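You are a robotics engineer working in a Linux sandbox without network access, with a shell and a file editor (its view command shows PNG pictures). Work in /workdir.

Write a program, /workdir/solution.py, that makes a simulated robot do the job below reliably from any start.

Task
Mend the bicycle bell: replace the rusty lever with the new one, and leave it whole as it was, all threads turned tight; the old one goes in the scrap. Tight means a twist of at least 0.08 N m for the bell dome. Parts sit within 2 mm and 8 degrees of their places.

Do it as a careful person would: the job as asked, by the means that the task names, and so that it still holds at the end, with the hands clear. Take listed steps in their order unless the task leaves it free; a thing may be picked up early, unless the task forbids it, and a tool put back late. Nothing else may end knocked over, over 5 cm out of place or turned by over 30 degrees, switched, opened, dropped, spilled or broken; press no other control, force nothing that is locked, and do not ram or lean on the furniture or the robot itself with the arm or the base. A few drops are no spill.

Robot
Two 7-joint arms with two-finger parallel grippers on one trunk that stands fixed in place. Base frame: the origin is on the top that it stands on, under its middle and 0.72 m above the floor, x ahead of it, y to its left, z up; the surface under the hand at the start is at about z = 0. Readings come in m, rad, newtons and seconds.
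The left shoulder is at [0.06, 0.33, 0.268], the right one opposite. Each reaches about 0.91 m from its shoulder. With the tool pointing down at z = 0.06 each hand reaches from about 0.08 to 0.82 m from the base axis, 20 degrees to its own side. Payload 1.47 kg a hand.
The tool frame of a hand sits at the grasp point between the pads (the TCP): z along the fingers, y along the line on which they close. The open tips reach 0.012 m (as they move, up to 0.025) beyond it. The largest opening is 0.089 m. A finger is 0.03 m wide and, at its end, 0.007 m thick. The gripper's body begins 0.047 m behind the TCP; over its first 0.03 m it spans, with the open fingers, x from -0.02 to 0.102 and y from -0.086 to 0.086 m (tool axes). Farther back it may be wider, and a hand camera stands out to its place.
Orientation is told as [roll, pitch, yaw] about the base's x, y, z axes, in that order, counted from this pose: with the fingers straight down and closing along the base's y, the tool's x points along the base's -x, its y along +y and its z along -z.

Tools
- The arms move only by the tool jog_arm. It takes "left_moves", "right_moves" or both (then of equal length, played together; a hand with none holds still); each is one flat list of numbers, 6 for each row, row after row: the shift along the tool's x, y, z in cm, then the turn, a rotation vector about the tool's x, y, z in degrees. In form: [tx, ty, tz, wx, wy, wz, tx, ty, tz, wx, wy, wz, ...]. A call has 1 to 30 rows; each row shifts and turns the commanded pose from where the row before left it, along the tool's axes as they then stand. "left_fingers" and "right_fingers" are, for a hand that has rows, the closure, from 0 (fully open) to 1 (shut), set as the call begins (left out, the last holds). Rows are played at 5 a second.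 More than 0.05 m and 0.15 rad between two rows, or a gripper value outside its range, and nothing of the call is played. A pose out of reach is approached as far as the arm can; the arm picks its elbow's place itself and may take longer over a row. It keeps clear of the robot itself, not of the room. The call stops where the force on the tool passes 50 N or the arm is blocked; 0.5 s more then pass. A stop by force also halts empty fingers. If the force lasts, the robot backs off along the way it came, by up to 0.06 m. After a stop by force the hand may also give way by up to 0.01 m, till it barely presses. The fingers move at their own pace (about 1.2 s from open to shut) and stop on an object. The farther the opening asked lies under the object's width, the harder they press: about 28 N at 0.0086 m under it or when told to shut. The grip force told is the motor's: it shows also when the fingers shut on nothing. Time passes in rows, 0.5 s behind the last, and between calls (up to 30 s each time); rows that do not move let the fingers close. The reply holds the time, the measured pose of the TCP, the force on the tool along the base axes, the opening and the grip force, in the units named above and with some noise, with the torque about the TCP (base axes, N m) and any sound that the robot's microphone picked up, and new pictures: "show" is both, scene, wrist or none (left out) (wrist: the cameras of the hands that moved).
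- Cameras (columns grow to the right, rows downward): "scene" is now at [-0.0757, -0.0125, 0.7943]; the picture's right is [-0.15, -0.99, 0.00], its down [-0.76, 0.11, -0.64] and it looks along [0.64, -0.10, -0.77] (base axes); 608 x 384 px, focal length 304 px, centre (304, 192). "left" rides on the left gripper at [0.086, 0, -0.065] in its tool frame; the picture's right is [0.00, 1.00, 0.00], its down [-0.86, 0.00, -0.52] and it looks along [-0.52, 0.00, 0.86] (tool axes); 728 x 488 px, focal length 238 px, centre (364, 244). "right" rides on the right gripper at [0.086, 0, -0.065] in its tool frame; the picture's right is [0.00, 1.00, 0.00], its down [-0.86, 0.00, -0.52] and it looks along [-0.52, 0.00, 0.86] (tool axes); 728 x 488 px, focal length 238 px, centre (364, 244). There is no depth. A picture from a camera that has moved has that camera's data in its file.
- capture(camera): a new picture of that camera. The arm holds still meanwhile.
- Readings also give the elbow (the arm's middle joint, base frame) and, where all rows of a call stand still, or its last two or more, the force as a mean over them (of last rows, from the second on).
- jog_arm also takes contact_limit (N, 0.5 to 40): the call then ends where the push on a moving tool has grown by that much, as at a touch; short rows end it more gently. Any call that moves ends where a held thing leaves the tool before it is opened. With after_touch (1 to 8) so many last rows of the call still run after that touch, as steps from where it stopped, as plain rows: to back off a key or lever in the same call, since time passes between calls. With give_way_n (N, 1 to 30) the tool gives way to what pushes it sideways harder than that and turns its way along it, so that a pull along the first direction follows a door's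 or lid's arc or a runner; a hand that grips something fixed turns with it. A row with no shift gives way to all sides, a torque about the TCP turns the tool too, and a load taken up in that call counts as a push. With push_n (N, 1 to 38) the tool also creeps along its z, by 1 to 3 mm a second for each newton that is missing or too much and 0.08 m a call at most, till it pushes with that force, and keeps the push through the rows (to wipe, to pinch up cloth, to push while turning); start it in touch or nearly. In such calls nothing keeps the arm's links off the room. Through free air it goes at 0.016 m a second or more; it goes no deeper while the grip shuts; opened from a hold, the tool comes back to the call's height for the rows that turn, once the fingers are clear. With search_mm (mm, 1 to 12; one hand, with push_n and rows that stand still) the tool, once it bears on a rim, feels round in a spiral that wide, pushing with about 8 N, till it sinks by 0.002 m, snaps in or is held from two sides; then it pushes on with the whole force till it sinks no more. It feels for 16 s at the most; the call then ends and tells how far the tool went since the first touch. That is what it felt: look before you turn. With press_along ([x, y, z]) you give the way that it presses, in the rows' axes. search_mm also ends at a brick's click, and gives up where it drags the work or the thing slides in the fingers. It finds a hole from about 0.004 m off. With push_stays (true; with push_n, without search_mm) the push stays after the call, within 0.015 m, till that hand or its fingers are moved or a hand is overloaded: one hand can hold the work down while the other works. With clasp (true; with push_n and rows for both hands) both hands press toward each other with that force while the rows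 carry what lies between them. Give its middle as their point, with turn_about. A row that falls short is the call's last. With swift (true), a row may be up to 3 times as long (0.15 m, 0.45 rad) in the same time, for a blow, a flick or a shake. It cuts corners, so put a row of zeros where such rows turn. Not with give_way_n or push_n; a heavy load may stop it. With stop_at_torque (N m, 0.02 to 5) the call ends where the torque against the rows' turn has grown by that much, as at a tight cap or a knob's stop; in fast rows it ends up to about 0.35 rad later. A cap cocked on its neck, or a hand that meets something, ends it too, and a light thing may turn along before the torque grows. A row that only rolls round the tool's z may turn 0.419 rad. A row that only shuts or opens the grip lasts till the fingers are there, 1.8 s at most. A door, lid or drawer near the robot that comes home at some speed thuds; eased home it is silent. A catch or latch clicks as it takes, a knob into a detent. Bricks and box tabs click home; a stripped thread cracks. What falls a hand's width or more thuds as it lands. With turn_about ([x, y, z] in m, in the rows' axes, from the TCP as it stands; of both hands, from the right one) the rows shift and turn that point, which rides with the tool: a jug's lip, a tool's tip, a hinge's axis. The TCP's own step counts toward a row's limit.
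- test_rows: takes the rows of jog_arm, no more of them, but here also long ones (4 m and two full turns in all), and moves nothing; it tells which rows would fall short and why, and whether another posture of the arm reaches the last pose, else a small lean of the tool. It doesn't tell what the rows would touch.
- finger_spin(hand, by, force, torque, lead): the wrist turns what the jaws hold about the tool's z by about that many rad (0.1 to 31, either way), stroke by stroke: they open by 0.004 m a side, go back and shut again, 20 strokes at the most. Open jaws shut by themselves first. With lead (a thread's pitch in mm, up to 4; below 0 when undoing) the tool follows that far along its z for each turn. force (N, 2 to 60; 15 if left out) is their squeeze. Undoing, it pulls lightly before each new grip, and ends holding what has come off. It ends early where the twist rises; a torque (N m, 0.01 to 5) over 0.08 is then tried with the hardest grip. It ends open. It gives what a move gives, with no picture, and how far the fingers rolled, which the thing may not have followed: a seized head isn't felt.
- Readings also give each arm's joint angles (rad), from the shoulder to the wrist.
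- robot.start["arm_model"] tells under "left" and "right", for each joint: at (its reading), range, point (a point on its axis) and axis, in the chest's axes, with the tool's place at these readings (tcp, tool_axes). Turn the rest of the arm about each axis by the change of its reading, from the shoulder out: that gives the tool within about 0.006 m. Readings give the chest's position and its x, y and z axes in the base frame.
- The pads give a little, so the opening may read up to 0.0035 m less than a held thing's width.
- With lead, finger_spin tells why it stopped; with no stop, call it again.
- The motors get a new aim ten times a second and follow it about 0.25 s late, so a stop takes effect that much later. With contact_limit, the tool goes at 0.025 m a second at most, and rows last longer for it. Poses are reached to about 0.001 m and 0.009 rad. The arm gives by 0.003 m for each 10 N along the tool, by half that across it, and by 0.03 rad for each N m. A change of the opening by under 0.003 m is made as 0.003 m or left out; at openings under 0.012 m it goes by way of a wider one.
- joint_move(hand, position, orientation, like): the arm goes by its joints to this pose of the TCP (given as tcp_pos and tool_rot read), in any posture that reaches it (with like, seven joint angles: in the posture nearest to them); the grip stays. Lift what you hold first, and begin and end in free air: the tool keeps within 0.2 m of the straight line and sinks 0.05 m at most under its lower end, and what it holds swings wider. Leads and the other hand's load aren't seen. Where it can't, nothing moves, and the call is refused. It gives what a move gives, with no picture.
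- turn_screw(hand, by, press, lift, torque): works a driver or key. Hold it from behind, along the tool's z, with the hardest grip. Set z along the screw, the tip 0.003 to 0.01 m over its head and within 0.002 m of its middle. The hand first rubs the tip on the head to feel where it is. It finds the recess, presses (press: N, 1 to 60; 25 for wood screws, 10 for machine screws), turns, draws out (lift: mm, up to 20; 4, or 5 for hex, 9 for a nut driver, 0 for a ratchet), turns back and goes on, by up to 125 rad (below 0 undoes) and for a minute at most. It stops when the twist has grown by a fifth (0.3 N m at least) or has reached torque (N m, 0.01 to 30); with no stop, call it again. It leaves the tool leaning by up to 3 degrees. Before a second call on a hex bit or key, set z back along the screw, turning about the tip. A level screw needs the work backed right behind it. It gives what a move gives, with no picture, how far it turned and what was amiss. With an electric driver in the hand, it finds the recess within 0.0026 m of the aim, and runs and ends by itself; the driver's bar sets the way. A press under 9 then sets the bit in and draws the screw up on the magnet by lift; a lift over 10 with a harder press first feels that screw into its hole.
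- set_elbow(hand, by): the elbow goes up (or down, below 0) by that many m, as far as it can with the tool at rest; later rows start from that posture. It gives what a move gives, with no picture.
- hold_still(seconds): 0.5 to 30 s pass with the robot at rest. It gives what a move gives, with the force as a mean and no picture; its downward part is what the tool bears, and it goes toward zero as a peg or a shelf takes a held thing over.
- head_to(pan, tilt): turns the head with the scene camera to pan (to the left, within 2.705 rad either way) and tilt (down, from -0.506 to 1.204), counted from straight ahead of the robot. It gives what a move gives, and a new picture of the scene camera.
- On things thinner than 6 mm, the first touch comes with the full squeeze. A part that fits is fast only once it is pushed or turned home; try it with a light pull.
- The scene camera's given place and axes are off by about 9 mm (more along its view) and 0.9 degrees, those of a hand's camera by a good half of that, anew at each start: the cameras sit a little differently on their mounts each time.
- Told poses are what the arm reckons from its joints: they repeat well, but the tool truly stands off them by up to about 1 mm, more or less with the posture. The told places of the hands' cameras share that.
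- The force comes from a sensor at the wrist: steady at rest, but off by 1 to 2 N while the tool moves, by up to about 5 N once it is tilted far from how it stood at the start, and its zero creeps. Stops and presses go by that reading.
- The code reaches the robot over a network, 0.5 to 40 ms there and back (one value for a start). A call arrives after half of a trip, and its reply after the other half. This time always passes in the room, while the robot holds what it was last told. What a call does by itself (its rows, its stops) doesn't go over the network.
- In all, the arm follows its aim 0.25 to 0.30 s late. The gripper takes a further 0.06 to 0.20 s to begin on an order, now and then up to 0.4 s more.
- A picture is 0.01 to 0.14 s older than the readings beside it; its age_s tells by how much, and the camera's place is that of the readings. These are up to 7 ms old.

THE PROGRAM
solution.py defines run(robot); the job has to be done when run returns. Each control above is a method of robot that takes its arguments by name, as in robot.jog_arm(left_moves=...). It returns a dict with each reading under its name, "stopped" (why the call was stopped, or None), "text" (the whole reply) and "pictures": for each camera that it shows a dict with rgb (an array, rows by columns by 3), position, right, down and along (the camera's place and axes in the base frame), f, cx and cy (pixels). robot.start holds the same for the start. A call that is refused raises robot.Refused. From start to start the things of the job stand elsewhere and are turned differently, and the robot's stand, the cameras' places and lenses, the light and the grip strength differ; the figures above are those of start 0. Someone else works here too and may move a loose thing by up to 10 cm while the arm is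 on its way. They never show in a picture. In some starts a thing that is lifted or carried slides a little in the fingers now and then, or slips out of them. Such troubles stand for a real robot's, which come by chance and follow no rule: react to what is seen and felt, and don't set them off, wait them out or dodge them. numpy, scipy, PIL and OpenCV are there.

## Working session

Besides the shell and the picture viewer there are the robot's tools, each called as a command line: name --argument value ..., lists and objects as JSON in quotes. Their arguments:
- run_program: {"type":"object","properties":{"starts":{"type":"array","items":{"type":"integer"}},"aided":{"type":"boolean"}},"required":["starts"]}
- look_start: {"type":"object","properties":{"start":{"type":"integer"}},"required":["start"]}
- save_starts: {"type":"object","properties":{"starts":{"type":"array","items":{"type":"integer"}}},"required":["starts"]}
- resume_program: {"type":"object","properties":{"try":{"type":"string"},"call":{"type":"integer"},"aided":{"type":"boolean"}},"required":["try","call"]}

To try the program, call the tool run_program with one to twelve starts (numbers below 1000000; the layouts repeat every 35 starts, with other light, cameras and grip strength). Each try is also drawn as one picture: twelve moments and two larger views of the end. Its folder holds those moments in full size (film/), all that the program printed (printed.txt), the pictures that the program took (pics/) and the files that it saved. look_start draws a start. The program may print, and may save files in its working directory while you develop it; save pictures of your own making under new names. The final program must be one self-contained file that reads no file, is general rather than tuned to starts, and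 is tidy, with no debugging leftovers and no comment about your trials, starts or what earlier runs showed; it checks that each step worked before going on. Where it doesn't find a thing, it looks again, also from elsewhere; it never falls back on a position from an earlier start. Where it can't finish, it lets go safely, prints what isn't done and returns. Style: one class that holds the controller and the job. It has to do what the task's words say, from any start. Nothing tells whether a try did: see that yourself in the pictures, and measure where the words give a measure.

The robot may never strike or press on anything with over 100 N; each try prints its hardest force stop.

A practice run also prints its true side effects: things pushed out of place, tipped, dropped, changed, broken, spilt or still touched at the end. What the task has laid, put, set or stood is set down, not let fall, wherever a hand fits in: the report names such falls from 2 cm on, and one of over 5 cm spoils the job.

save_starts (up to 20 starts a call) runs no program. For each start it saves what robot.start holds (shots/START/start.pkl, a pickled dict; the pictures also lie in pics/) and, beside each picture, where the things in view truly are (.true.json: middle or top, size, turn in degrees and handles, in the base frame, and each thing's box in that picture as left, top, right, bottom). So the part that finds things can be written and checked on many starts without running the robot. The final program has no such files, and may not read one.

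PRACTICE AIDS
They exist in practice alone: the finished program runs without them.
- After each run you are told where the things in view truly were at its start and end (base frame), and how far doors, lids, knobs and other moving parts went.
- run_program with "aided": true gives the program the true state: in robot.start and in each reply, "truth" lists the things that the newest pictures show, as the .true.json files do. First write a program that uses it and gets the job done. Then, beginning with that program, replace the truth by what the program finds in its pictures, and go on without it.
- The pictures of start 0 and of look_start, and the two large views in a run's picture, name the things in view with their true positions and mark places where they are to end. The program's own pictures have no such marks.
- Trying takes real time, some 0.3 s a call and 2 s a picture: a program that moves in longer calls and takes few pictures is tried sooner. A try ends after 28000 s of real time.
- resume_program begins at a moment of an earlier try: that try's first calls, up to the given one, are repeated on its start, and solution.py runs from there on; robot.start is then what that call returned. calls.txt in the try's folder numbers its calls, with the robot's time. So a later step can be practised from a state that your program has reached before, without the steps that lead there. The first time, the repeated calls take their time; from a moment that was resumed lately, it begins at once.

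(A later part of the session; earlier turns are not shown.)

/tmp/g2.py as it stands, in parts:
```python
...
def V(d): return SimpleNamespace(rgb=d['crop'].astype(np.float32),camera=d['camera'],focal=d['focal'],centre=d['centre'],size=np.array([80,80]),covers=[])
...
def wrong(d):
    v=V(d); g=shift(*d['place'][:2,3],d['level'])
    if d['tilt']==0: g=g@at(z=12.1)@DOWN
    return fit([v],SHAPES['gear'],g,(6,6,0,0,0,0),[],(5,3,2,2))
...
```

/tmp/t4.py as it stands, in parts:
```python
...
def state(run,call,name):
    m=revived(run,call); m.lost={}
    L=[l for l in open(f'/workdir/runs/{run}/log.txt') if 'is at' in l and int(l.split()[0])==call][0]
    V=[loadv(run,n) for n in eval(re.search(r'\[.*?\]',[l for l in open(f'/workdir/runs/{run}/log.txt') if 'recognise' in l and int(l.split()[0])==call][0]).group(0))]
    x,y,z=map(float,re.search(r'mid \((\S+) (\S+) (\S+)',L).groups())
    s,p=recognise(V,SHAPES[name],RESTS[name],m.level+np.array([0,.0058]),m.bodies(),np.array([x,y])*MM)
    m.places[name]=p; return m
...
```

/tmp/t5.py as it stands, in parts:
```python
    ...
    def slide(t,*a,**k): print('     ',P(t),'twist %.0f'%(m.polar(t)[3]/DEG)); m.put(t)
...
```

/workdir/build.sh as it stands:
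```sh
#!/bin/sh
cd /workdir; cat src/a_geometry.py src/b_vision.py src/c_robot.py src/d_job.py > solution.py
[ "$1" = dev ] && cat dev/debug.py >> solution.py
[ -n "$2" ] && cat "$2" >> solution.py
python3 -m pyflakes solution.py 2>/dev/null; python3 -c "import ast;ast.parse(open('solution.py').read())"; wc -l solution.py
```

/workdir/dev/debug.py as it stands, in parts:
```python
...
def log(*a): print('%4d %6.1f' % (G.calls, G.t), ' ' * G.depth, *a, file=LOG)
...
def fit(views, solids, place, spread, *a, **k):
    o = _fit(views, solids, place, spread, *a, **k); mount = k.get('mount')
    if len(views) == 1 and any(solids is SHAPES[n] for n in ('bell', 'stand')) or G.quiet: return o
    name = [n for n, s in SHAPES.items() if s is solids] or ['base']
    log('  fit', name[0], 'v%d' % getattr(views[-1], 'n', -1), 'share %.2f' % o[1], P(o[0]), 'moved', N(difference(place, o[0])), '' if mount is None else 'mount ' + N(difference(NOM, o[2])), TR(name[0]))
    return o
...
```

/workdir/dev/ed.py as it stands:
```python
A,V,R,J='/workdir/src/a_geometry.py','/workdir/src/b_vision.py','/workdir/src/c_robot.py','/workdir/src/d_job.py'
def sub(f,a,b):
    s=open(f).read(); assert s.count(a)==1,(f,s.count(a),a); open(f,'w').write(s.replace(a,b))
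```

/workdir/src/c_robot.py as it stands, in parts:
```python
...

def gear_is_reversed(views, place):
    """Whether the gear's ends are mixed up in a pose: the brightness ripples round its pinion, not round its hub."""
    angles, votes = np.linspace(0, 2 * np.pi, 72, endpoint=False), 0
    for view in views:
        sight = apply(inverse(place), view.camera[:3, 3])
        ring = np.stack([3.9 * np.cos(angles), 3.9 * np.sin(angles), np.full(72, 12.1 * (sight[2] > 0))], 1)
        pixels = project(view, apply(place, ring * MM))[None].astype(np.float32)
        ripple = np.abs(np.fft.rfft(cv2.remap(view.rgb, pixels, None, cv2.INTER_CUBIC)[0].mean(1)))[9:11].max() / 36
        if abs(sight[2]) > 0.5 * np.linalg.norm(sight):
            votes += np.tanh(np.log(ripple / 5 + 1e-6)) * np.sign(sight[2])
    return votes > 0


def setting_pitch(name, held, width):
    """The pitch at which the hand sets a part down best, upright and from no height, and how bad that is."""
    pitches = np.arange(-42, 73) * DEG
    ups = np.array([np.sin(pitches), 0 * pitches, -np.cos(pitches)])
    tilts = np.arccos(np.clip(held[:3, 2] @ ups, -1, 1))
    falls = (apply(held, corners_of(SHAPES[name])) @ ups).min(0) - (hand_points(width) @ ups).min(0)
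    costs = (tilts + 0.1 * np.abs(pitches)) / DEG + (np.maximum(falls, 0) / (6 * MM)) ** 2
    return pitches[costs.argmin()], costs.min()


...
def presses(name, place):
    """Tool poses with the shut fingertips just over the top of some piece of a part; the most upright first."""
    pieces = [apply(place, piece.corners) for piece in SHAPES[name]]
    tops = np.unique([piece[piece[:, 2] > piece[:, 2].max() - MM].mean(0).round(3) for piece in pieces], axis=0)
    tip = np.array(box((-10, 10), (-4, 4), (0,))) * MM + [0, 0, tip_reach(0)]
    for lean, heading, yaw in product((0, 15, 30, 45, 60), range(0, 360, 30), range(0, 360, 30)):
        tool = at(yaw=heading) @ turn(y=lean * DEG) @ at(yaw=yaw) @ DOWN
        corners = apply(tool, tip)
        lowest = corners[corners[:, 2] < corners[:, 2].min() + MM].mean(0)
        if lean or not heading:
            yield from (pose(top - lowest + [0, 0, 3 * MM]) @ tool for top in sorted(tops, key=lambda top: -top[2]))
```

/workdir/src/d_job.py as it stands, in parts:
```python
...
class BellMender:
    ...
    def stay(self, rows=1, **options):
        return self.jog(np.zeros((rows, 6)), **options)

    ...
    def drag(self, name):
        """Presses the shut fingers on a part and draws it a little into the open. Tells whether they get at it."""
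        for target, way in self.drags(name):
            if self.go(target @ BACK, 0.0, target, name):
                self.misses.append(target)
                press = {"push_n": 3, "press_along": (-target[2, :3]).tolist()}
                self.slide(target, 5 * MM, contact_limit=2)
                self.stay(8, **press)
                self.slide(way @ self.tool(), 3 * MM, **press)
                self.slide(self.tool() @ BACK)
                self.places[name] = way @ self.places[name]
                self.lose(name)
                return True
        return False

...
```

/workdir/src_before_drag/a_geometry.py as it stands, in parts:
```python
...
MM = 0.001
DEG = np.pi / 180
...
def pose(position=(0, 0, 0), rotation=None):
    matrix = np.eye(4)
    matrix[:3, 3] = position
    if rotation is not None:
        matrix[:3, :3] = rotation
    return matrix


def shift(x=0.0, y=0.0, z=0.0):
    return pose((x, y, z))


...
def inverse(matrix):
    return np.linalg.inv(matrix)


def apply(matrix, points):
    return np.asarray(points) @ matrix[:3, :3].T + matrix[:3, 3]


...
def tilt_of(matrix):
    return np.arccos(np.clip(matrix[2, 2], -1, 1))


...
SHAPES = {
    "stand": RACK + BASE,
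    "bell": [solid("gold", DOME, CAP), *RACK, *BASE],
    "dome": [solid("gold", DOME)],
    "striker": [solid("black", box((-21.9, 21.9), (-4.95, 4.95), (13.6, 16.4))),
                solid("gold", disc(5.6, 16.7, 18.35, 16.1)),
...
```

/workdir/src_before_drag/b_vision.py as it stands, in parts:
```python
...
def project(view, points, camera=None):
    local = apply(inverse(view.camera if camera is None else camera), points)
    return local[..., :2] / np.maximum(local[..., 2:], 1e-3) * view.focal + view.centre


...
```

```bash
cd /workdir; cat > /tmp/e1.py <<'EOF'
exec(open('/workdir/dev/ed.py').read())
s=open('/workdir/src/c_robot.py').read()
a=s.index('def gear_is_reversed'); b=s.index('def setting_pitch')
new='''def gear_end(view, place, side):
    """How far one end of the gear stands out over its wheel, by its dark hole, and how its brightness ripples."""
    lengths, angles = np.meshgrid(np.arange(1.5, 7.5, 0.1), np.arange(0, 360, 5) * DEG, indexing="ij")

    def rings(radius):
        points = np.stack([radius * np.cos(angles), radius * np.sin(angles), 7.25 + side * (1.25 + lengths)], -1)
        pixels = project(view, apply(place, points * MM)).astype(np.float32)
        return cv2.remap(view.rgb, pixels, None, cv2.INTER_CUBIC).mean(2)

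    best = (rings(2.8) - rings(1.6)).mean(1).argmax()
    return lengths[best, 0], np.abs(np.fft.rfft(rings(3.9)[best]))[9:11].max() / 36


def gear_is_reversed(views, place):
    """Whether the gear's ends are mixed up in a pose: its pinion is longer than its hub, and has teeth."""
    votes = 0
    for view in views:
        wheel = fit([view], SHAPES["gear"][:1], place, (3, 3, 0, 0, 0, 0))[0]
        sight = apply(inverse(wheel), view.camera[:3, 3])
        side, slant = np.sign(sight[2]), np.arccos(abs(sight[2]) / np.linalg.norm(sight))
        if slant < 55 * DEG:
            length, ripple = gear_end(view, wheel, side)
            votes += side * np.tanh(np.log(ripple / 3 + 1e-6) + (length - 3.9) / 0.43 * (slant > 20 * DEG))
    return votes > 0


'''
open('/workdir/src/c_robot.py','w').write(s[:a]+new+s[b:])
EOF
python3 /tmp/e1.py; awk 'length>120' src/*.py; cat dev/vw.py | head -30; cat > /tmp/g7.py <<'EOF'
__name__='x'; exec(open('/tmp/g2.py').read())
bad=0;n=0
for i,d in enumerate(D):
    v=V(d)
    for h,p in enumerate((d['place'],wrong(d)[0])):
        r=gear_is_reversed([v],p); n+=1
        if r!=bool(h): bad+=1; print(i,h,d['run'],d['tilt'],r, np.degrees(tilt_of(p)).round())
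print(bad,n)
EOF
./build.sh; python3 /tmp/g7.py
```

```text
import sys, pickle, glob, os
src=''.join(open('/workdir/src/%s.py'%n).read() for n in ('a_geometry','b_vision','c_robot'))
exec(src, globals())
def loadv(run, n):
    d=glob.glob('/workdir/runs/%s'%run)[0]
    k=pickle.load(open('%s/v%03d.pkl'%(d,n),'rb')); rgb=cv2.imread('%s/v%03d.jpg'%(d,n))[...,::-1].astype(np.float32).copy()
    fingers=[solid('black',c) for c in [*finger_corners(k['width'],slack=1.0),PALM]]
    v=SimpleNamespace(rgb=rgb,masks=colour_masks(rgb),covers=[(fingers,k['tool'])] if k.get('tool') is not None else [],size=np.array(rgb.shape[1::-1]),n=n,**k)
    return v
def bodies(v, without=None): return [(SHAPES[n],p) for n,p in v.places.items() if n != without]
def draw(v,items,s=6,pad=14,others=(),lines=True,box_=None):
    A=[]; P=[]
    for so,T in items:
        P.append(project(v,apply(T,corners_of(so))))
        if lines: A.append(project(v,apply(T,outline(v,so,T,list(others))[0])))
    P=np.concatenate(P); x0,y0=np.maximum(P.min(0)-pad,0).astype(int); x1,y1=(P.max(0)+pad).astype(int)
    if box_ is not None: x0,y0,x1,y1=box_
    im=cv2.resize(v.rgb[y0:y1,x0:x1,::-1].astype('uint8'),None,fx=s,fy=s,interpolation=cv2.INTER_CUBIC)
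    for a in A:
        for x,y in (a-[x0,y0]+.5)*s-.5: cv2.circle(im,(int(round(x)),int(round(y))),1,(255,0,255),-1)
    return im
def tile(L,cols,w,h,out):
    o=[]
    for i in L:
        k=min(w/i.shape[1],h/i.shape[0]); i=cv2.resize(i,None,fx=k,fy=k,interpolation=cv2.INTER_AREA if k<1 else cv2.INTER_CUBIC)[:h,:w]; o.append(cv2.copyMakeBorder(i,0,h-i.shape[0],0,w-i.shape[1],0))
    while len(o)%cols: o.append(o[0]*0)
    cv2.imwrite(out,np.vstack([np.hstack(o[k:k+cols]) for k in range(0,len(o),cols)]))
def P(m):
    tilt=np.degrees(np.arccos(np.clip(abs(m[2,2]),-1,1)))
    return '(%.1f %.1f %.1f y%.1f t%.1f)'%(*(m[:3,3]*1000),np.degrees(yaw_of(m if m[2,2]>0 else m@DOWN)),tilt)
1704 solution.py
16 1 034_start4 0 False 180.0
19 1 034_start5 0 False 180.0
25 1 034_start5 180 False 0.0
226 1 042_start208 0 False 180.0
307 1 045_start342 0 False 180.0
370 1 053_start241 180 False 0.0
382 1 053_start243 180 False 0.0
7 822
```

```bash
cd /workdir; cat dev/x_drag.py; cat dev/x_slip.py; cat dev/debug.py; ./build.sh dev dev/x_drag.py
```

```text
def _run(robot):
    S = pickle.load(open('/workdir/dev/S.pkl', 'rb')); p = np.array(robot.start['right_tcp_pos']) + robot.start['left_tcp_pos']
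    for run, call, name in [('053_start235',250,'rusty lever'),('053_start239',404,'gear'),('053_start240',161,'striker'),('053_start251',404,'gear')]:
        m = restored(robot.r, run, call)
        if np.linalg.norm(np.array(m.state['right_tcp_pos']) + m.state['left_tcp_pos'] - p) < .003: break
    m.state = robot.start; m.lost = {}; m.places[name] = S[run]; m.misses = []
    print(run, m.persist(m.take, name), TR(name))

# ---- dev: make the hand lose its load at some random moments
F = SimpleNamespace(rng=None, plan={}, count={})
_follow = BellMender.follow
def follow(self, path, opening):
    if F.rng is None:
        F.rng = np.random.default_rng(int(self.robot.start['pictures']['scene']['rgb'].astype('int64').sum()) + SEED)
        carries = [('dome', 0), ('striker', 0), ('gear', 0), ('rusty lever', 0), ('new lever', 0), ('gear', 1), ('striker', 1), ('dome', 1)]
        F.plan = {carries[i] for i in F.rng.choice(8, DROPS, replace=False)}; log('PLAN', F.plan)
    key = (self.load, int(self.load != 'new lever' and 'new lever' in self.seated))
    if self.load and key in F.plan:
        F.plan.discard(key); k = int(F.rng.integers(1, len(path))) if len(path) > 1 else 1
        _follow(self, path[:k], opening)
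        name, self.load = self.load, None
        log('INJECT', name, P(self.tool() @ self.held)); print('INJECT', name)
        self.jog(self.rows(path[k:k + 2] or [self.tool()]), opening=self.grip.opening + .005)
        self.stay(2); self.load = name
        self.stay(opening=self.grip.shut)
    _follow(self, path, opening)
BellMender.follow = follow
SEED, DROPS = 7, 3


# ======== dev only
import pickle, time, traceback, functools
LOG = open('log.txt', 'w', buffering=1)
G = SimpleNamespace(truth={}, n=0, calls=0, depth=0, me=None, t=0, quiet=False)
CAP_CALLS = 1300
class Cap(BaseException): pass
def log(*a): print('%4d %6.1f' % (G.calls, G.t), ' ' * G.depth, *a, file=LOG)
def P(m):
    if m is None: return 'None'
    r = Rotation.from_matrix(m[:3, :3]); tilt = np.degrees(np.arccos(np.clip(abs(m[2, 2]), -1, 1)))
    return '(%.1f %.1f %.1f y%.1f t%.1f)' % (*(m[:3, 3] * 1000), np.degrees(yaw_of(m if m[2, 2] > 0 else m @ DOWN)), tilt)
def N(v): return '[' + ' '.join('%.1f' % x for x in np.array(v) * np.repeat([1000, 1 / DEG], 3)) + ']'
TN = {'dome': 'bell dome', 'gear': 'double gear', 'tray': 'scrap', 'stand': 'bell dome'}
def TR(name):
    t = G.truth.get(TN.get(name, name))
    return '' if t is None else 'TRUE %s y%s t%s' % (t.get('centre'), t['yaw'], t.get('tilt'))
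def ELB(o, h):
    a = arm_points(G.me.shoulders[h], pose(o[h + '_tcp_pos'], Rotation.from_euler('xyz', o[h + '_tool_rot']).as_matrix()) @ DOWN)
    return -1 if a is None else 1000 * np.linalg.norm(a[7] - o[h + '_elbow'])
class Spy:
    def __init__(s, r): s.r = r; s.start = r.start; s.Refused = r.Refused; s.note(r.start)
    def note(s, o):
        for t in (o.get('truth') or []) if not isinstance(o.get('truth'), dict) else o['truth'].get('things', []): s.one(t)
    def one(s, t):
        n = t['name']
        if n == 'leaflet' and t['yaw'] == 180 or 'centre' not in t: return
        o = G.truth.get(n); G.truth[n] = t; m = G.me
        if o and m and n != TN.get(m.load, m.load):
            d = np.linalg.norm(np.subtract(o['centre'], t['centre'])); a = abs(wrap(o['yaw'] - t['yaw'], 360))
            if (d > .0025 or a > 2.5 or abs(o['tilt'] - t['tilt']) > 3) and not (n == 'bell dome' and d < .004): log('  MOVED', n, o['centre'], o['yaw'], o['tilt'], '->', t['centre'], t['yaw'], t['tilt'])
    def __getattr__(s, k):
        def f(**a):
            G.calls += 1
            if G.calls > CAP_CALLS: raise Cap('too many calls')
            try: o = getattr(s.r, k)(**a)
            except s.r.Refused as e: log('REFUSED', k, e); raise
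            s.note(o); G.t = o.get('time', G.t); h = G.me.hand
            if k == 'test_rows':
                if 'every row is in reach' not in o['text']: log('  ~', o['text'][:200].replace('\n', ' '))
            elif k not in ('capture', 'head_to'):
                extra = [x.replace('the force on the tool', 'F') for x in o['text'].split('\n') if not x.startswith(('left', 'right', 'time', 'chest', 'head'))]
                n = len(a.get(h + '_moves', [])) // 6
                log('  .', h[0], k[:5], n, {x: (round(y, 2) if isinstance(y, float) else y) for x, y in a.items() if not x.endswith('moves') and x not in ('press_along', 'like', 'position', 'orientation', 'hand')} or '',
                    P(pose(o[h + '_tcp_pos'], Rotation.from_euler('xyz', o[h + '_tool_rot']).as_matrix())), 'F', np.round(o[h + '_ft_force'], 1), 'Tz', o[h + '_ft_torque'][2], 'w%.1f' % (o[h + '_grip_width'] * 1000), 'el %.0f' % ELB(o, h), (' '.join(extra))[:230], TR(G.me.load) if G.me.load else '')
            return o
        return f
_fit = fit
NOM = pose((.086, 0, -.065), Rotation.from_matrix(np.array([[0, 1, 0], [-.857, 0, -.515], [-.515, 0, .857]]).T).as_matrix())
def fit(views, solids, place, spread, *a, **k):
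    o = _fit(views, solids, place, spread, *a, **k); mount = k.get('mount')
    if len(views) == 1 and any(solids is SHAPES[n] for n in ('bell', 'stand')) or G.quiet: return o
    name = [n for n, s in SHAPES.items() if s is solids] or ['base']
    log('  fit', name[0], 'v%d' % getattr(views[-1], 'n', -1), 'share %.2f' % o[1], P(o[0]), 'moved', N(difference(place, o[0])), '' if mount is None else 'mount ' + N(difference(NOM, o[2])), TR(name[0]))
    return o
_recognise = recognise
def recognise(views, solids, *a, **k):
    G.quiet = True
    try: o = _recognise(views, solids, *a, **k)
    finally: G.quiet = False
    log('  recognise', [v.n for v in views], '%.2f' % o[0], P(o[1])); return o
_clues = BellMender.clues
def clues(self, name, *a):
    o = _clues(self, name, *a); u = []
    for c in o:
        if all(distance(c[1], x[1]) > .04 for x in u): u.append(c)
    log('  clues', name, *['%.2f%s' % (c[0], P(c[1])) for c in u[:3]], TR(name)); return o
BellMender.clues = clues
_litter = is_littered
def is_littered(*a):
    o = _litter(*a)
    if o: log('  LITTERED')
    return o
_look = BellMender.look
def look(self):
    v = _look(self); v.n = G.n; G.n += 1
    cv2.imwrite('v%03d.jpg' % v.n, v.rgb[..., ::-1].astype("uint8"), [cv2.IMWRITE_JPEG_QUALITY, 97, cv2.IMWRITE_JPEG_SAMPLING_FACTOR, cv2.IMWRITE_JPEG_SAMPLING_FACTOR_444])
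    pickle.dump(dict(carrier=v.carrier, mount=self.mounts[self.hand], elbow=self.state[self.hand + '_elbow'], camera=v.camera, focal=v.focal, centre=v.centre, tool=self.tool(), width=self.width(), places=dict(self.places), load=self.load, held=self.held, truth=dict(G.truth), level=self.level, hand=self.hand, seated=set(self.seated)), open('v%03d.pkl' % v.n, 'wb'))
    pickle.dump({k: x for k, x in self.__dict__.items() if k not in ('robot', 'state', 'grip')} | {'grip': self.grip and tuple(self.grip), 'state': {k: x for k, x in self.state.items() if k not in ('pictures', 'truth')}}, open('m%04d.pkl' % G.calls, 'wb'))
    log('  look v%d' % v.n); return v
BellMender.look = look
def traced(name):
    f = getattr(BellMender, name)
    @functools.wraps(f)
    def g(self, *a, **k):
        log(name.upper(), *[x for x in a if isinstance(x, (str, float, int))]); G.depth += 1
        try:
            h0 = self.held
            o = f(self, *a, **k)
            if name == 'has_slid' and o: log('slid by', N(difference(h0, self.held)), TR(self.load))
            if name == 'inspect' and o: log('is at', P(self.places[a[0]]), 'tilt %.0f' % (tilt_of(self.places[a[0]]) / DEG), 'mid', P(middle_of(SHAPES[a[0]], self.places[a[0]])), a[0] in self.seated, TR(a[0]))
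            if isinstance(o, (bool, float, np.bool_, np.floating)): log('->', name, o)
            if name == 'survey':
                for n, p in self.places.items(): log('place', n, P(p), TR(n))
            if name == 'slip_on': log('seat error', N(difference(a[1], self.tool() @ self.held)))
            if name == 'measure_load': log('held vs grip', N(difference(inverse(self.grip.tool), self.held)))
            return o
        except RuntimeError as e: log('RAISE', name, e); raise
        except Exception as e: log('BUG', name, traceback.format_exc(limit=-2)); print('BUG', name, repr(e)); raise
        finally: G.depth -= 1
    setattr(BellMender, name, g)
for _n in 'survey find_bell use feel_dome locate search inspect confirm has_slid measure_load close_on let_go pick lay_down tip_over reach_spot reach_tray drag fetch take reach_seat unscrew screw_on tighten slip_on install straighten set_aside scrap screw_down recover give_up look_with_head'.split():
    if hasattr(BellMender, _n): traced(_n)
_init = BellMender.__init__
def init(self, robot): G.me = self; _init(self, robot)
BellMender.__init__ = init
_run = run
def run(robot):
    t0 = time.time()
    try: _run(Spy(robot))
    except (Exception, Cap) as e: log('CRASH', traceback.format_exc()); print('CRASH', repr(e))
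    log('END real %.0f s cpu %.0f' % (time.time() - t0, time.process_time()))

def restored(robot, run, call):
    r = Spy(robot); d = pickle.load(open('/workdir/runs/%s/m%04d.pkl' % (run, call), 'rb'))
    m = BellMender.__new__(BellMender); G.me = m; m.__dict__.update(d); m.robot = r; m.grip = d['grip'] and Grip(*d['grip']); G.calls = call
    return m

import sys as _sys
COV = set()
def _line(frame, event, arg):
    if event == 'line': COV.add(frame.f_lineno)
    return _line
_run2 = run
def run(robot):
    _sys.settrace(lambda frame, event, arg: _line if frame.f_code.co_filename.endswith('solution.py') and frame.f_code.co_firstlineno > 500 and frame.f_code.co_name[0] != '<' else None)
    try: _run2(robot)
    finally: _sys.settrace(None); pickle.dump(COV, open('cov.pkl', 'wb'))
1841 solution.py
```

resume_program --try "053_start239" --call 404 --aided true

```text
start 239: the program ran to its end; ended at 691 s after 96 calls; force stops 0; side effects: bikebell gear is still touched; picture: runs/057_start239/film.png
truly, at the start (base frame, m): new lever middle [0.155, -0.147, 0.007], turned 87.0 degrees; bell dome middle [0.28, -0.3, 0.084], turned -90.0 degrees; rusty lever middle [0.252, -0.294, 0.073], turned -90.0 degrees; bikebell scrap top [0.29, -0.56, 0.004], turned -90.0 degrees; scrap middle [0.29, -0.56, 0.012], turned -90.0 degrees; leaflet middle [0.559, -0.38, 0.133], turned -105.0 degrees
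truly, at the end (base frame, m): new lever middle [0.252, -0.294, 0.073], turned -90.0 degrees; double gear middle [0.28, -0.135, 0.051], turned 25.0 degrees; striker middle [0.361, -0.199, 0.009], turned 24.0 degrees; bell dome middle [0.38, -0.299, 0.013], turned -92.0 degrees; rusty lever middle [0.288, -0.559, 0.011], turned -150.0 degrees; bikebell scrap top [0.29, -0.56, 0.004], turned -90.0 degrees; leaflet middle [0.559, -0.38, 0.133], turned -105.0 degrees; scrap middle [0.29, -0.56, 0.012], turned -90.0 degrees
053_start239 True TRUE [0.28, -0.135, 0.051] y25.0 t0
```

```bash
cd /workdir; cat /tmp/t5.py; cat dev/verdict.py; cat dev/hl.sh dev/lg.sh; nproc
```

```text
__name__='x'; exec(open('/tmp/t4.py').read())
import time
S=pickle.load(open('/tmp/S.pkl','rb'))
for run,call,name in CASES:
    m=revived(run,call); m.lost={}; m.places[name]=S[run]
    m.stay=lambda *a,**k:None
    def slide(t,*a,**k): print('     ',P(t),'twist %.0f'%(m.polar(t)[3]/DEG)); m.put(t)
    m.slide=slide; t=time.time(); print(run, m.drag(name), '%.1fs'%(time.time()-t), P(S[run]), P(m.lost.get(name,np.eye(4))))
import sys,glob,pickle,re,numpy as np
w=lambda a,p:(a+p/2)%p-p/2
for d in sorted(sum((glob.glob('/workdir/runs/%s_start*'%r) for r in sys.argv[1:]),[]),key=lambda d:(d.split('/')[-1][:3],int(d.split('start')[1]))):
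    fs=sorted(glob.glob(d+'/v[0-9][0-9][0-9].pkl'))
    if not fs: continue
    first={}
    for f in fs:
        k=pickle.load(open(f,'rb'))
        for n,t in k['truth'].items(): first.setdefault(n,t)
    last=k['truth']; out=[]; bad=False
    for n,m,p in (('new lever','rusty lever',360),('double gear','double gear',360),('striker','striker',180),('bell dome','bell dome',360)):
        if n not in last or m not in first: out.append(n[:4]+' ?'); bad=True; continue
        e=np.linalg.norm(np.subtract(last[n]['centre'],first[m]['centre']))*1000; a=w(last[n]['yaw']-first[m]['yaw'],p); t=last[n]['tilt']
        out.append('%s %.0fmm y%+.0f t%d'%(n.split()[-1][:3],e,a,t)); bad|=e>2.1 or t>4 or (abs(a)>6 and n in('new lever','striker'))
    L=open(d+'/log.txt').read().strip().split('\n')
    mis=[l[8:].strip('.\n') for l in open(d+'/printed.txt') if l.startswith(('Mishap','Not done','CRASH'))]
    s=int(d.split('start')[1])
    print(d.split('/')[-1],'L%d'%(s%35),'BAD' if bad else 'ok ',L[-1].split()[0],' | '.join(out) if bad or '-v' in sys.argv else out[1].split()[2],'; '.join(mis)[:200])
#!/bin/sh
# hl.sh RUNDIR FROM TO [WIDTH] : high-level log (search / righting)
awk -v a=$2 -v b=$3 '$1>=a && $1<=b' /workdir/runs/$1/log.txt | grep -E "INJECT|RAISE|clues|recognise|is at|FETCH|slid by|LITTER|MOVED|CRASH|END|grip is|set with" | grep -v "MOVED leaflet.*-135\|RAISE \(take\|set_aside\|install\|scrap\|screw_down\|lay_down\|pick\|fetch\) " | sed -E "s/  */ /g; s/^ ?([0-9]+) [0-9.]+/\1/; s/\.[0-9]\b//g; s/, /,/g" | cut -c1-${4:-150}
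#!/bin/sh
# lg.sh RUNDIR FROM TO [WIDTH] : condensed log
awk -v a=$2 -v b=$3 '$1>=a && $1<=b' /workdir/runs/$1/log.txt | grep -v 'MOVED leaflet.*-135' | sed -E "s/right joints allow[^]]*\]//; s/  */ /g; s/(right|left)_fingers/f/; s/contact_limit/cl/; s/stop_at_torque/sat/; s/ jog_a//; s/'//g; s/stopped in row/STOP/; s/\((right|left) hand\)//; s/: F changed by as much.*got//; s/ el -?[0-9]+ / /; s/\[ /[/; s/ \]/]/" | cut -c1-${4:-170}
2
```

```bash
cd /workdir; cat > /tmp/e2.py <<'EOF'
exec(open('/workdir/dev/ed.py').read())
sub(R,'"""Tool poses with the shut fingertips just over the top of some piece of a part; the most upright first."""','"""Tool poses with the shut fingertips on the top of some piece of a part; the most upright first."""')
sub(R,'pose(top - lowest + [0, 0, 3 * MM]) @ tool','pose(top - lowest) @ tool')
sub(J,'''                self.slide(target, 5 * MM, contact_limit=2)
                self.stay(8, **press)''','''                self.slide(shift(z=3 * MM) @ target, 5 * MM, contact_limit=2)
                self.stay(8, **press)''')
EOF
python3 /tmp/e2.py; ./build.sh; python3 /tmp/t5.py; ./build.sh dev dev/x_drag.py
```

```text
1704 solution.py
      (349.3 -452.2 31.0 y-0.9 t15.0) twist 23
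      (311.1 -416.6 31.0 y-0.9 t15.0) twist 19
      (316.9 -406.5 74.4 y-0.9 t15.0) twist 17
053_start235 True 1.5s (357.1 -465.0 -0.5 y-37.7 t0.0) (318.8 -429.4 -0.5 y-37.7 t0.0)
      (437.0 -419.3 40.3 y90.0 t15.0) twist 103
      (389.5 -393.1 40.3 y90.0 t15.0) twist 101
      (389.5 -381.5 83.8 y90.0 t15.0) twist 99
053_start239 True 0.9s (437.5 -416.2 -0.6 y12.5 t0.0) (390.0 -390.0 -0.6 y12.5 t0.0)
      (310.6 -313.3 33.2 y60.0 t45.0) twist 56
      (342.6 -347.0 33.2 y60.0 t45.0) twist 63
      (370.1 -362.9 65.0 y60.0 t45.0) twist 66
053_start240 True 2.8s (298.1 -306.3 23.5 y168.6 t0.0) (330.0 -340.0 23.5 y168.6 t0.0)
053_start251 False 3.1s (587.3 377.5 2.5 y164.6 t43.0) (0.0 0.0 0.0 y0.0 t0.0)
053_start241 False 3.3s (789.9 -41.5 3.5 y-132.4 t0.2) (0.0 0.0 0.0 y0.0 t0.0)
1841 solution.py
```

resume_program --try "053_start240" --call 161 --aided true

```text
start 240: the program ran to its end; ended at 1070 s after 417 calls; force stops 0; side effects: none; picture: runs/058_start240/film.png
truly, at the start (base frame, m): new lever middle [0.367, -0.168, 0.007], turned 162.0 degrees; bell dome middle [0.28, -0.3, 0.084], turned -90.0 degrees; rusty lever middle [0.252, -0.294, 0.073], turned -90.0 degrees; bikebell scrap top [0.29, -0.56, 0.004], turned -90.0 degrees; scrap middle [0.29, -0.56, 0.012], turned -90.0 degrees; leaflet middle [0.558, -0.267, 0.133], turned -76.0 degrees
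truly, at the end (base frame, m): new lever middle [0.367, -0.168, 0.007], turned 162.0 degrees; double gear middle [0.277, -0.315, 0.072], turned -90.0 degrees; striker middle [0.297, -0.305, 0.015], turned 169.0 degrees; bell dome middle [0.38, -0.3, 0.013], turned -92.0 degrees; rusty lever middle [0.252, -0.294, 0.073], turned -90.0 degrees; bikebell scrap top [0.29, -0.56, 0.004], turned -90.0 degrees
Mishap: neither hand gets at the striker.
Mishap: neither hand gets at the striker.
Mishap: neither hand gets at the striker.
Mishap: neither hand gets at the striker.
Mishap: neither hand gets at the striker.
Mishap: neither hand gets at the striker.
Mishap: neither hand gets at the striker.
Mishap: neither hand gets at the striker.
Mishap: neither hand gets at the striker.
Mishap: neither hand gets at the striker.
053_start240 False TRUE [0.297, -0.305, 0.015] y169.0 t180
```

```bash
cd /workdir; sh dev/lg.sh 058_start240 161 215 200 | head -70; ls runs | tail -8
```

```text
 161 0.0 TAKE striker
 161 0.0 FETCH striker
 161 0.0 PICK striker
 161 0.0 -> pick False
 161 0.0 DRAG striker
 162 219.4 . r 1 {f: 1.0} (312.6 -308.2 144.9 y50.0 t0.2) F [0.1 -0.4 0.2] Tz 0.0 w0.0 
 164 222.4 . r 12 {f: 1.0} (338.4 -329.8 62.1 y60.1 t45.1) F [-0.7 -0.3 2.2] Tz -0.07 w0.0 
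 165 224.6 . r 9 {cl: 2} (315.9 -315.6 41.7 y60.2 t45.1) F [-2. 0.3 7.2] Tz -0.1 w0.0 STOP 9  
 166 226.8 . r 8 {push_n: 3} (316.9 -316.5 41.3 y60.1 t45.0) F [-0.8 -0.2 2.] Tz -0.08 w0.0 
 167 230.5 . r 16 {push_n: 3} (349.6 -350.0 39.1 y60.1 t45.0) F [-0.7 -0.4 2.1] Tz -0.08 w0.0 
 168 231.6 . r 3 (377.0 -366.0 70.9 y60.1 t44.9) F [-0.9 -0.4 2.] Tz -0.1 w0.0 
 168 231.6 -> drag True
 168 231.6 SEARCH striker
 168 231.6 INSPECT striker
 169 233.8 . r 1 {f: 0.0} (377.2 -366.1 70.8 y59.9 t44.8) F [-0.8 -0.5 2.1] Tz -0.1 w88.6 
 171 237.2 . r 14 {f: 0.0} (330.1 -340.0 145.8 y42.8 t0.2) F [0. -0.3 0.1] Tz 0.0 w88.6 
 172 237.2 look v0
 174 239.7 . r 9 {f: 0.0} (330.4 -340.0 146.1 y94.5 t0.1) F [0. -0.4 0.1] Tz 0.0 w88.6 
 175 242.0 . r 9 {f: 0.0} (329.7 -339.8 84.9 y133.0 t0.1) F [-0.1 -0.2 0.2] Tz 0.01 w88.6 
 176 242.0 look v1
 178 244.5 . r 9 {f: 0.0} (329.7 -340.2 144.7 y171.4 t0.0) F [0. -0.4 0.1] Tz -0.01 w88.6 
 179 246.8 . r 9 {f: 0.0} (329.8 -340.0 145.0 y-137.1 t0.1) F [0. -0.2 0.2] Tz -0.01 w88.6 
 180 246.8 look v2
 182 249.3 . r 9 {f: 0.0} (330.4 -339.3 145.1 y-85.6 t0.1) F [0. -0.3 0.] Tz 0.01 w88.6 
 183 250.3 . r set_e 0 {by: 0.3} (330.4 -339.4 145.2 y-85.7 t0.1) F [0. -0.3 0.] Tz 0.0 w88.6 
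 184 252.7 . r 8 {f: 0.0} (329.1 -340.3 85.0 y-47.2 t0.2) F [0.2 -0.4 -0.2] Tz 0.0 w88.6 
 185 252.7 look v3
 185 252.7 recognise [0, 1, 2, 3] 0.87 (297.8 -305.9 23.5 y168.7 t0.0)
 185 252.7 is at (297.8 -305.9 23.5 y168.7 t0.0) tilt 180 mid (297.8 -305.9 14.3 y0.0 t0.0) False TRUE [0.299, -0.306, 0.015] y169.0 t180
 185 252.7 -> inspect True
 185 252.7 -> search True
 185 252.7 FETCH striker
 185 252.7 PICK striker
 185 252.7 -> pick False
 185 252.7 DRAG striker
 186 275.4 . r 1 {f: 1.0} (329.1 -340.2 85.5 y-47.2 t0.2) F [0. -0.5 0.] Tz 0.0 w0.0 
 188 278.1 . r 10 {f: 1.0} (334.4 -335.1 85.1 y-83.4 t22.6) F [-0.3 -0.4 1.2] Tz -0.02 w0.0 
 189 280.6 . r 10 {f: 1.0} (338.0 -329.4 62.5 y-120.0 t45.0) F [-0.6 -0.6 1.9] Tz -0.1 w0.0 
 190 282.8 . r 9 {cl: 2} (317.4 -316.7 40.0 y-120.0 t45.0) F [-0.8 -0.5 1.8] Tz -0.09 w0.0 STOP 9  
 191 284.9 . r 8 {push_n: 3} (317.7 -316.8 39.3 y-120.0 t45.0) F [-1. -0.4 1.8] Tz -0.1 w0.0 
 192 288.7 . r 16 {push_n: 3} (350.1 -351.4 36.6 y-120.0 t45.0) F [-1. -0.4 1.7] Tz -0.09 w0.0 
 193 289.8 . r 3 (377.3 -366.9 68.0 y-120.0 t44.9) F [-1. -0.7 2.1] Tz -0.14 w0.0 
 193 289.8 -> drag True
 193 289.8 SEARCH striker
 193 289.8 INSPECT striker
 194 291.8 . r 1 {f: 0.0} (377.5 -366.8 67.8 y-120.0 t45.0) F [-0.9 -0.5 1.9] Tz -0.12 w88.9 
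 196 294.6 . r 11 {f: 0.0} (353.8 -352.3 115.3 y-83.4 t22.8) F [-0.3 -0.4 0.9] Tz -0.03 w88.9 
 197 297.1 . r 10 {f: 0.0} (330.7 -340.1 84.8 y-47.2 t0.4) F [0. -0.2 -0.4] Tz -0.01 w88.9 
 198 297.1 look v4
 200 299.6 . r 9 {f: 0.0} (330.4 -340.2 145.5 y-85.9 t0.1) F [0. -0.3 0.] Tz -0.01 w88.9 
 201 301.9 . r 9 {f: 0.0} (330.2 -339.6 145.2 y-136.8 t0.3) F [0.1 -0.3 -0.2] Tz 0.0 w88.9 
 202 301.9 look v5
 204 304.4 . r 9 {f: 0.0} (330.2 -339.8 144.9 y171.2 t0.1) F [0. -0.2 -0.3] Tz 0.0 w88.9 
 205 306.7 . r 9 {f: 0.0} (329.7 -339.7 85.6 y133.2 t0.2) F [0.1 -0.5 0.] Tz 0.0 w88.9 
 206 306.7 look v6
 208 309.2 . r 9 {f: 0.0} (330.1 -339.6 144.6 y87.9 t0.3) F [0. -0.3 -0.2] Tz 0.0 w88.9 
 209 311.3 . r 8 {f: 0.0} (329.7 -339.7 144.9 y43.1 t0.3) F [0. -0.4 -0.1] Tz -0.01 w88.9 
 210 312.5 . r set_e 0 {by: 0.3} (329.8 -339.7 145.0 y43.1 t0.3) F [-0.1 -0.4 -0.2] Tz 0.0 w88.9 
 211 312.5 look v7
 211 312.5 recognise [4, 5, 6, 7] 0.87 (296.4 -305.1 23.5 y168.5 t0.0)
 211 312.5 is at (296.4 -305.1 23.5 y168.5 t0.0) tilt 180 mid (296.4 -305.1 14.3 y0.0 t0.0) False TRUE [0.297, -0.305, 0.015] y169.0 t180
 211 312.5 -> inspect True
 211 312.5 -> search True
 211 312.5 FETCH striker
 211 312.5 PICK striker
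 211 312.5 -> pick False
 211 312.5 DRAG striker
 211 312.5 -> drag False
 211 312.5 USE left
 212 335.3 . r 8 (328.9 -340.4 360.9 y43.1 t0.3) F [0.1 -0.2 0.1] Tz -0.01 w88.9 
053_start244
053_start251
053_start377
054_start239
055_start240
056_start235
057_start239
058_start240
```

```bash
cd /workdir; cat > /tmp/e3.py <<'EOF'
exec(open('/workdir/dev/ed.py').read())
sub(J,'''                press = {"push_n": 3, "press_along": (-target[2, :3]).tolist()}
''','''                idle = max(self.state[f"{self.hand}_ft_force"][2], 0)      # what a leaning hand reads in free air
                press = {"push_n": idle + 3, "press_along": (-target[2, :3]).tolist()}
''')
EOF
python3 /tmp/e3.py; awk 'length>120' src/*.py; ./build.sh dev dev/x_drag.py
```

```text
1842 solution.py
```

resume_program --try "053_start240" --call 161 --aided true

```text
start 240: the program ran to its end; ended at 715 s after 294 calls; force stops 0; side effects: bikebell striker is still touched; picture: runs/059_start240/film.png
truly, at the start (base frame, m): new lever middle [0.367, -0.168, 0.007], turned 162.0 degrees; bell dome middle [0.28, -0.3, 0.084], turned -90.0 degrees; rusty lever middle [0.252, -0.294, 0.073], turned -90.0 degrees; bikebell scrap top [0.29, -0.56, 0.004], turned -90.0 degrees; scrap middle [0.29, -0.56, 0.012], turned -90.0 degrees; leaflet middle [0.558, -0.267, 0.133], turned -76.0 degrees
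truly, at the end (base frame, m): new lever middle [0.367, -0.168, 0.007], turned 162.0 degrees; double gear middle [0.277, -0.315, 0.072], turned -90.0 degrees; striker middle [0.38, -0.4, 0.054], turned 78.0 degrees; bell dome middle [0.38, -0.3, 0.013], turned -92.0 degrees; rusty lever middle [0.252, -0.294, 0.073], turned -90.0 degrees; bikebell scrap top [0.29, -0.56, 0.004], turned -90.0 degrees; scrap middle [0.29, -0.56, 0.012], turned -90.0 degrees; leaflet middle [0.558, -0.267, 0.133], turned -76.0 degrees
Mishap: the striker cannot be got into the hand as is needed.
053_start240 True TRUE [0.38, -0.4, 0.054] y78.0 t0
```

```bash
cd /workdir; sh dev/hl.sh 059_start240 161 460 150 | head -50; sh dev/lg.sh 059_start240 161 460 150 | grep push_n | head -20
```

```text
161 FETCH striker
185 recognise [0,1,2,3] 0.87 (298 -306 23 y169 t0)
185 is at (298 -306 23 y169 t0) tilt 180 mid (298 -306 14 y0 t0) False TRUE [0.299,-0.306,0.015] y169 t180
185 FETCH striker
211 recognise [4,5,6,7] 0.87 (299 -307 23 y169 t0)
211 is at (299 -307 23 y169 t0) tilt 180 mid (299 -307 14 y0 t0) False TRUE [0,-0.307,0.015] y169 t180
211 FETCH striker
219 MOVED striker [0,-0.307,0.015] 169 180 -> [0.313,-0.324,0.014] 162 175
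238 recognise [8,9,10,11] 0.78 (312 -324 22 y162 t4)
238 is at (312 -324 22 y162 t4) tilt 176 mid (312 -324 12 y0 t0) False TRUE [0.313,-0.324,0.014] y162 t175
238 FETCH striker
254 MOVED striker [0.258,-0.118,0.023] 137 98 -> [0.275,-0.133,0.009] 137 180
273 recognise [14,15,16,17] 0.91 (274 -133 17 y137 t0)
273 is at (274 -133 17 y137 t0) tilt 180 mid (274 -133 8 y0 t0) False TRUE [0.275,-0.133,0.009] y137 t180
273 FETCH striker
290 MOVED striker [0.257,-0.117,0.026] -44 69 -> [0.237,-0.09,0.005] -48 84
309 recognise [20,21,22,23] 0.82 (243 -84 4 y-47 t83)
309 is at (243 -84 4 y-47 t83) tilt 84 mid (232 -94 5 y0 t0) False TRUE [0.237,-0.09,0.005] y-48 t84
309 FETCH striker
323 slid by [-0 -3 -0 -2 -0 0] TRUE [0.42,-0.381,0.048] y172 t27
348 recognise [28,29,30,31] 0.93 (421 -362 17 y-1 t0)
348 is at (421 -362 17 y-1 t0) tilt 180 mid (421 -362 8 y0 t0) False TRUE [0.42,-0.383,0.015] y172 t27
348 FETCH striker
356 MOVED striker [0.42,-0.383,0.015] 172 27 -> [0.422,-0.362,0.009] 178 180
365 MOVED striker [0.259,-0.118,0.026] 137 108 -> [0.274,-0.128,0.009] 144 180
384 recognise [34,35,36,37] 0.95 (274 -128 17 y144 t0)
384 is at (274 -128 17 y-35 t0) tilt 180 mid (274 -128 8 y0 t0) False TRUE [0.274,-0.128,0.009] y144 t180
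384 FETCH striker
402 MOVED striker [0.256,-0.117,0.026] 138 69 -> [0.23,-0.093,0.01] 137 36
426 recognise [40,41,42,43] 0.79 (233 -97 1 y137 t36)
426 is at (233 -97 1 y137 t36) tilt 36 mid (227 -90 14 y0 t0) False TRUE [0.23,-0.093,0.01] y137 t36
426 FETCH striker
455 END real 536 s cpu 100
 166 225.3 . r 8 {push_n: 4.9} (317.7 -316.5 38.4 y59.9 t45.0) F [-1.2 -0.4 5.6] Tz -0.1 w0.0 
 167 229.1 . r 16 {push_n: 4.9} (350.5 -351.0 32.1 y59.9 t44.9) F [-0.8 -0.5 2.] Tz -0.09 w0.0 
 191 278.7 . r 8 {push_n: 5.1} (317.3 -317.1 38.7 y-120.1 t45.2) F [-1.2 -0.4 4.6] Tz -0.08 w0.0 
 192 282.9 . r 18 {push_n: 5.1} (348.5 -360.8 30.5 y-120.1 t45.1) F [-0.7 -0.4 1.8] Tz -0.08 w0.0 
 218 342.4 . r 8 {push_n: 5.5} (314.0 -307.1 48.7 y-82.2 t44.7) F [-0.5 0.8 4.9] Tz 0.05 w0.0 
 219 346.5 . r 18 {push_n: 5.5} (343.2 -350.0 45.2 y-82.3 t44.9) F [-0.8 0.1 2.4] Tz 0.06 w0.0 
```

```bash
cd /workdir; ./build.sh dev
```

```text
1834 solution.py
```

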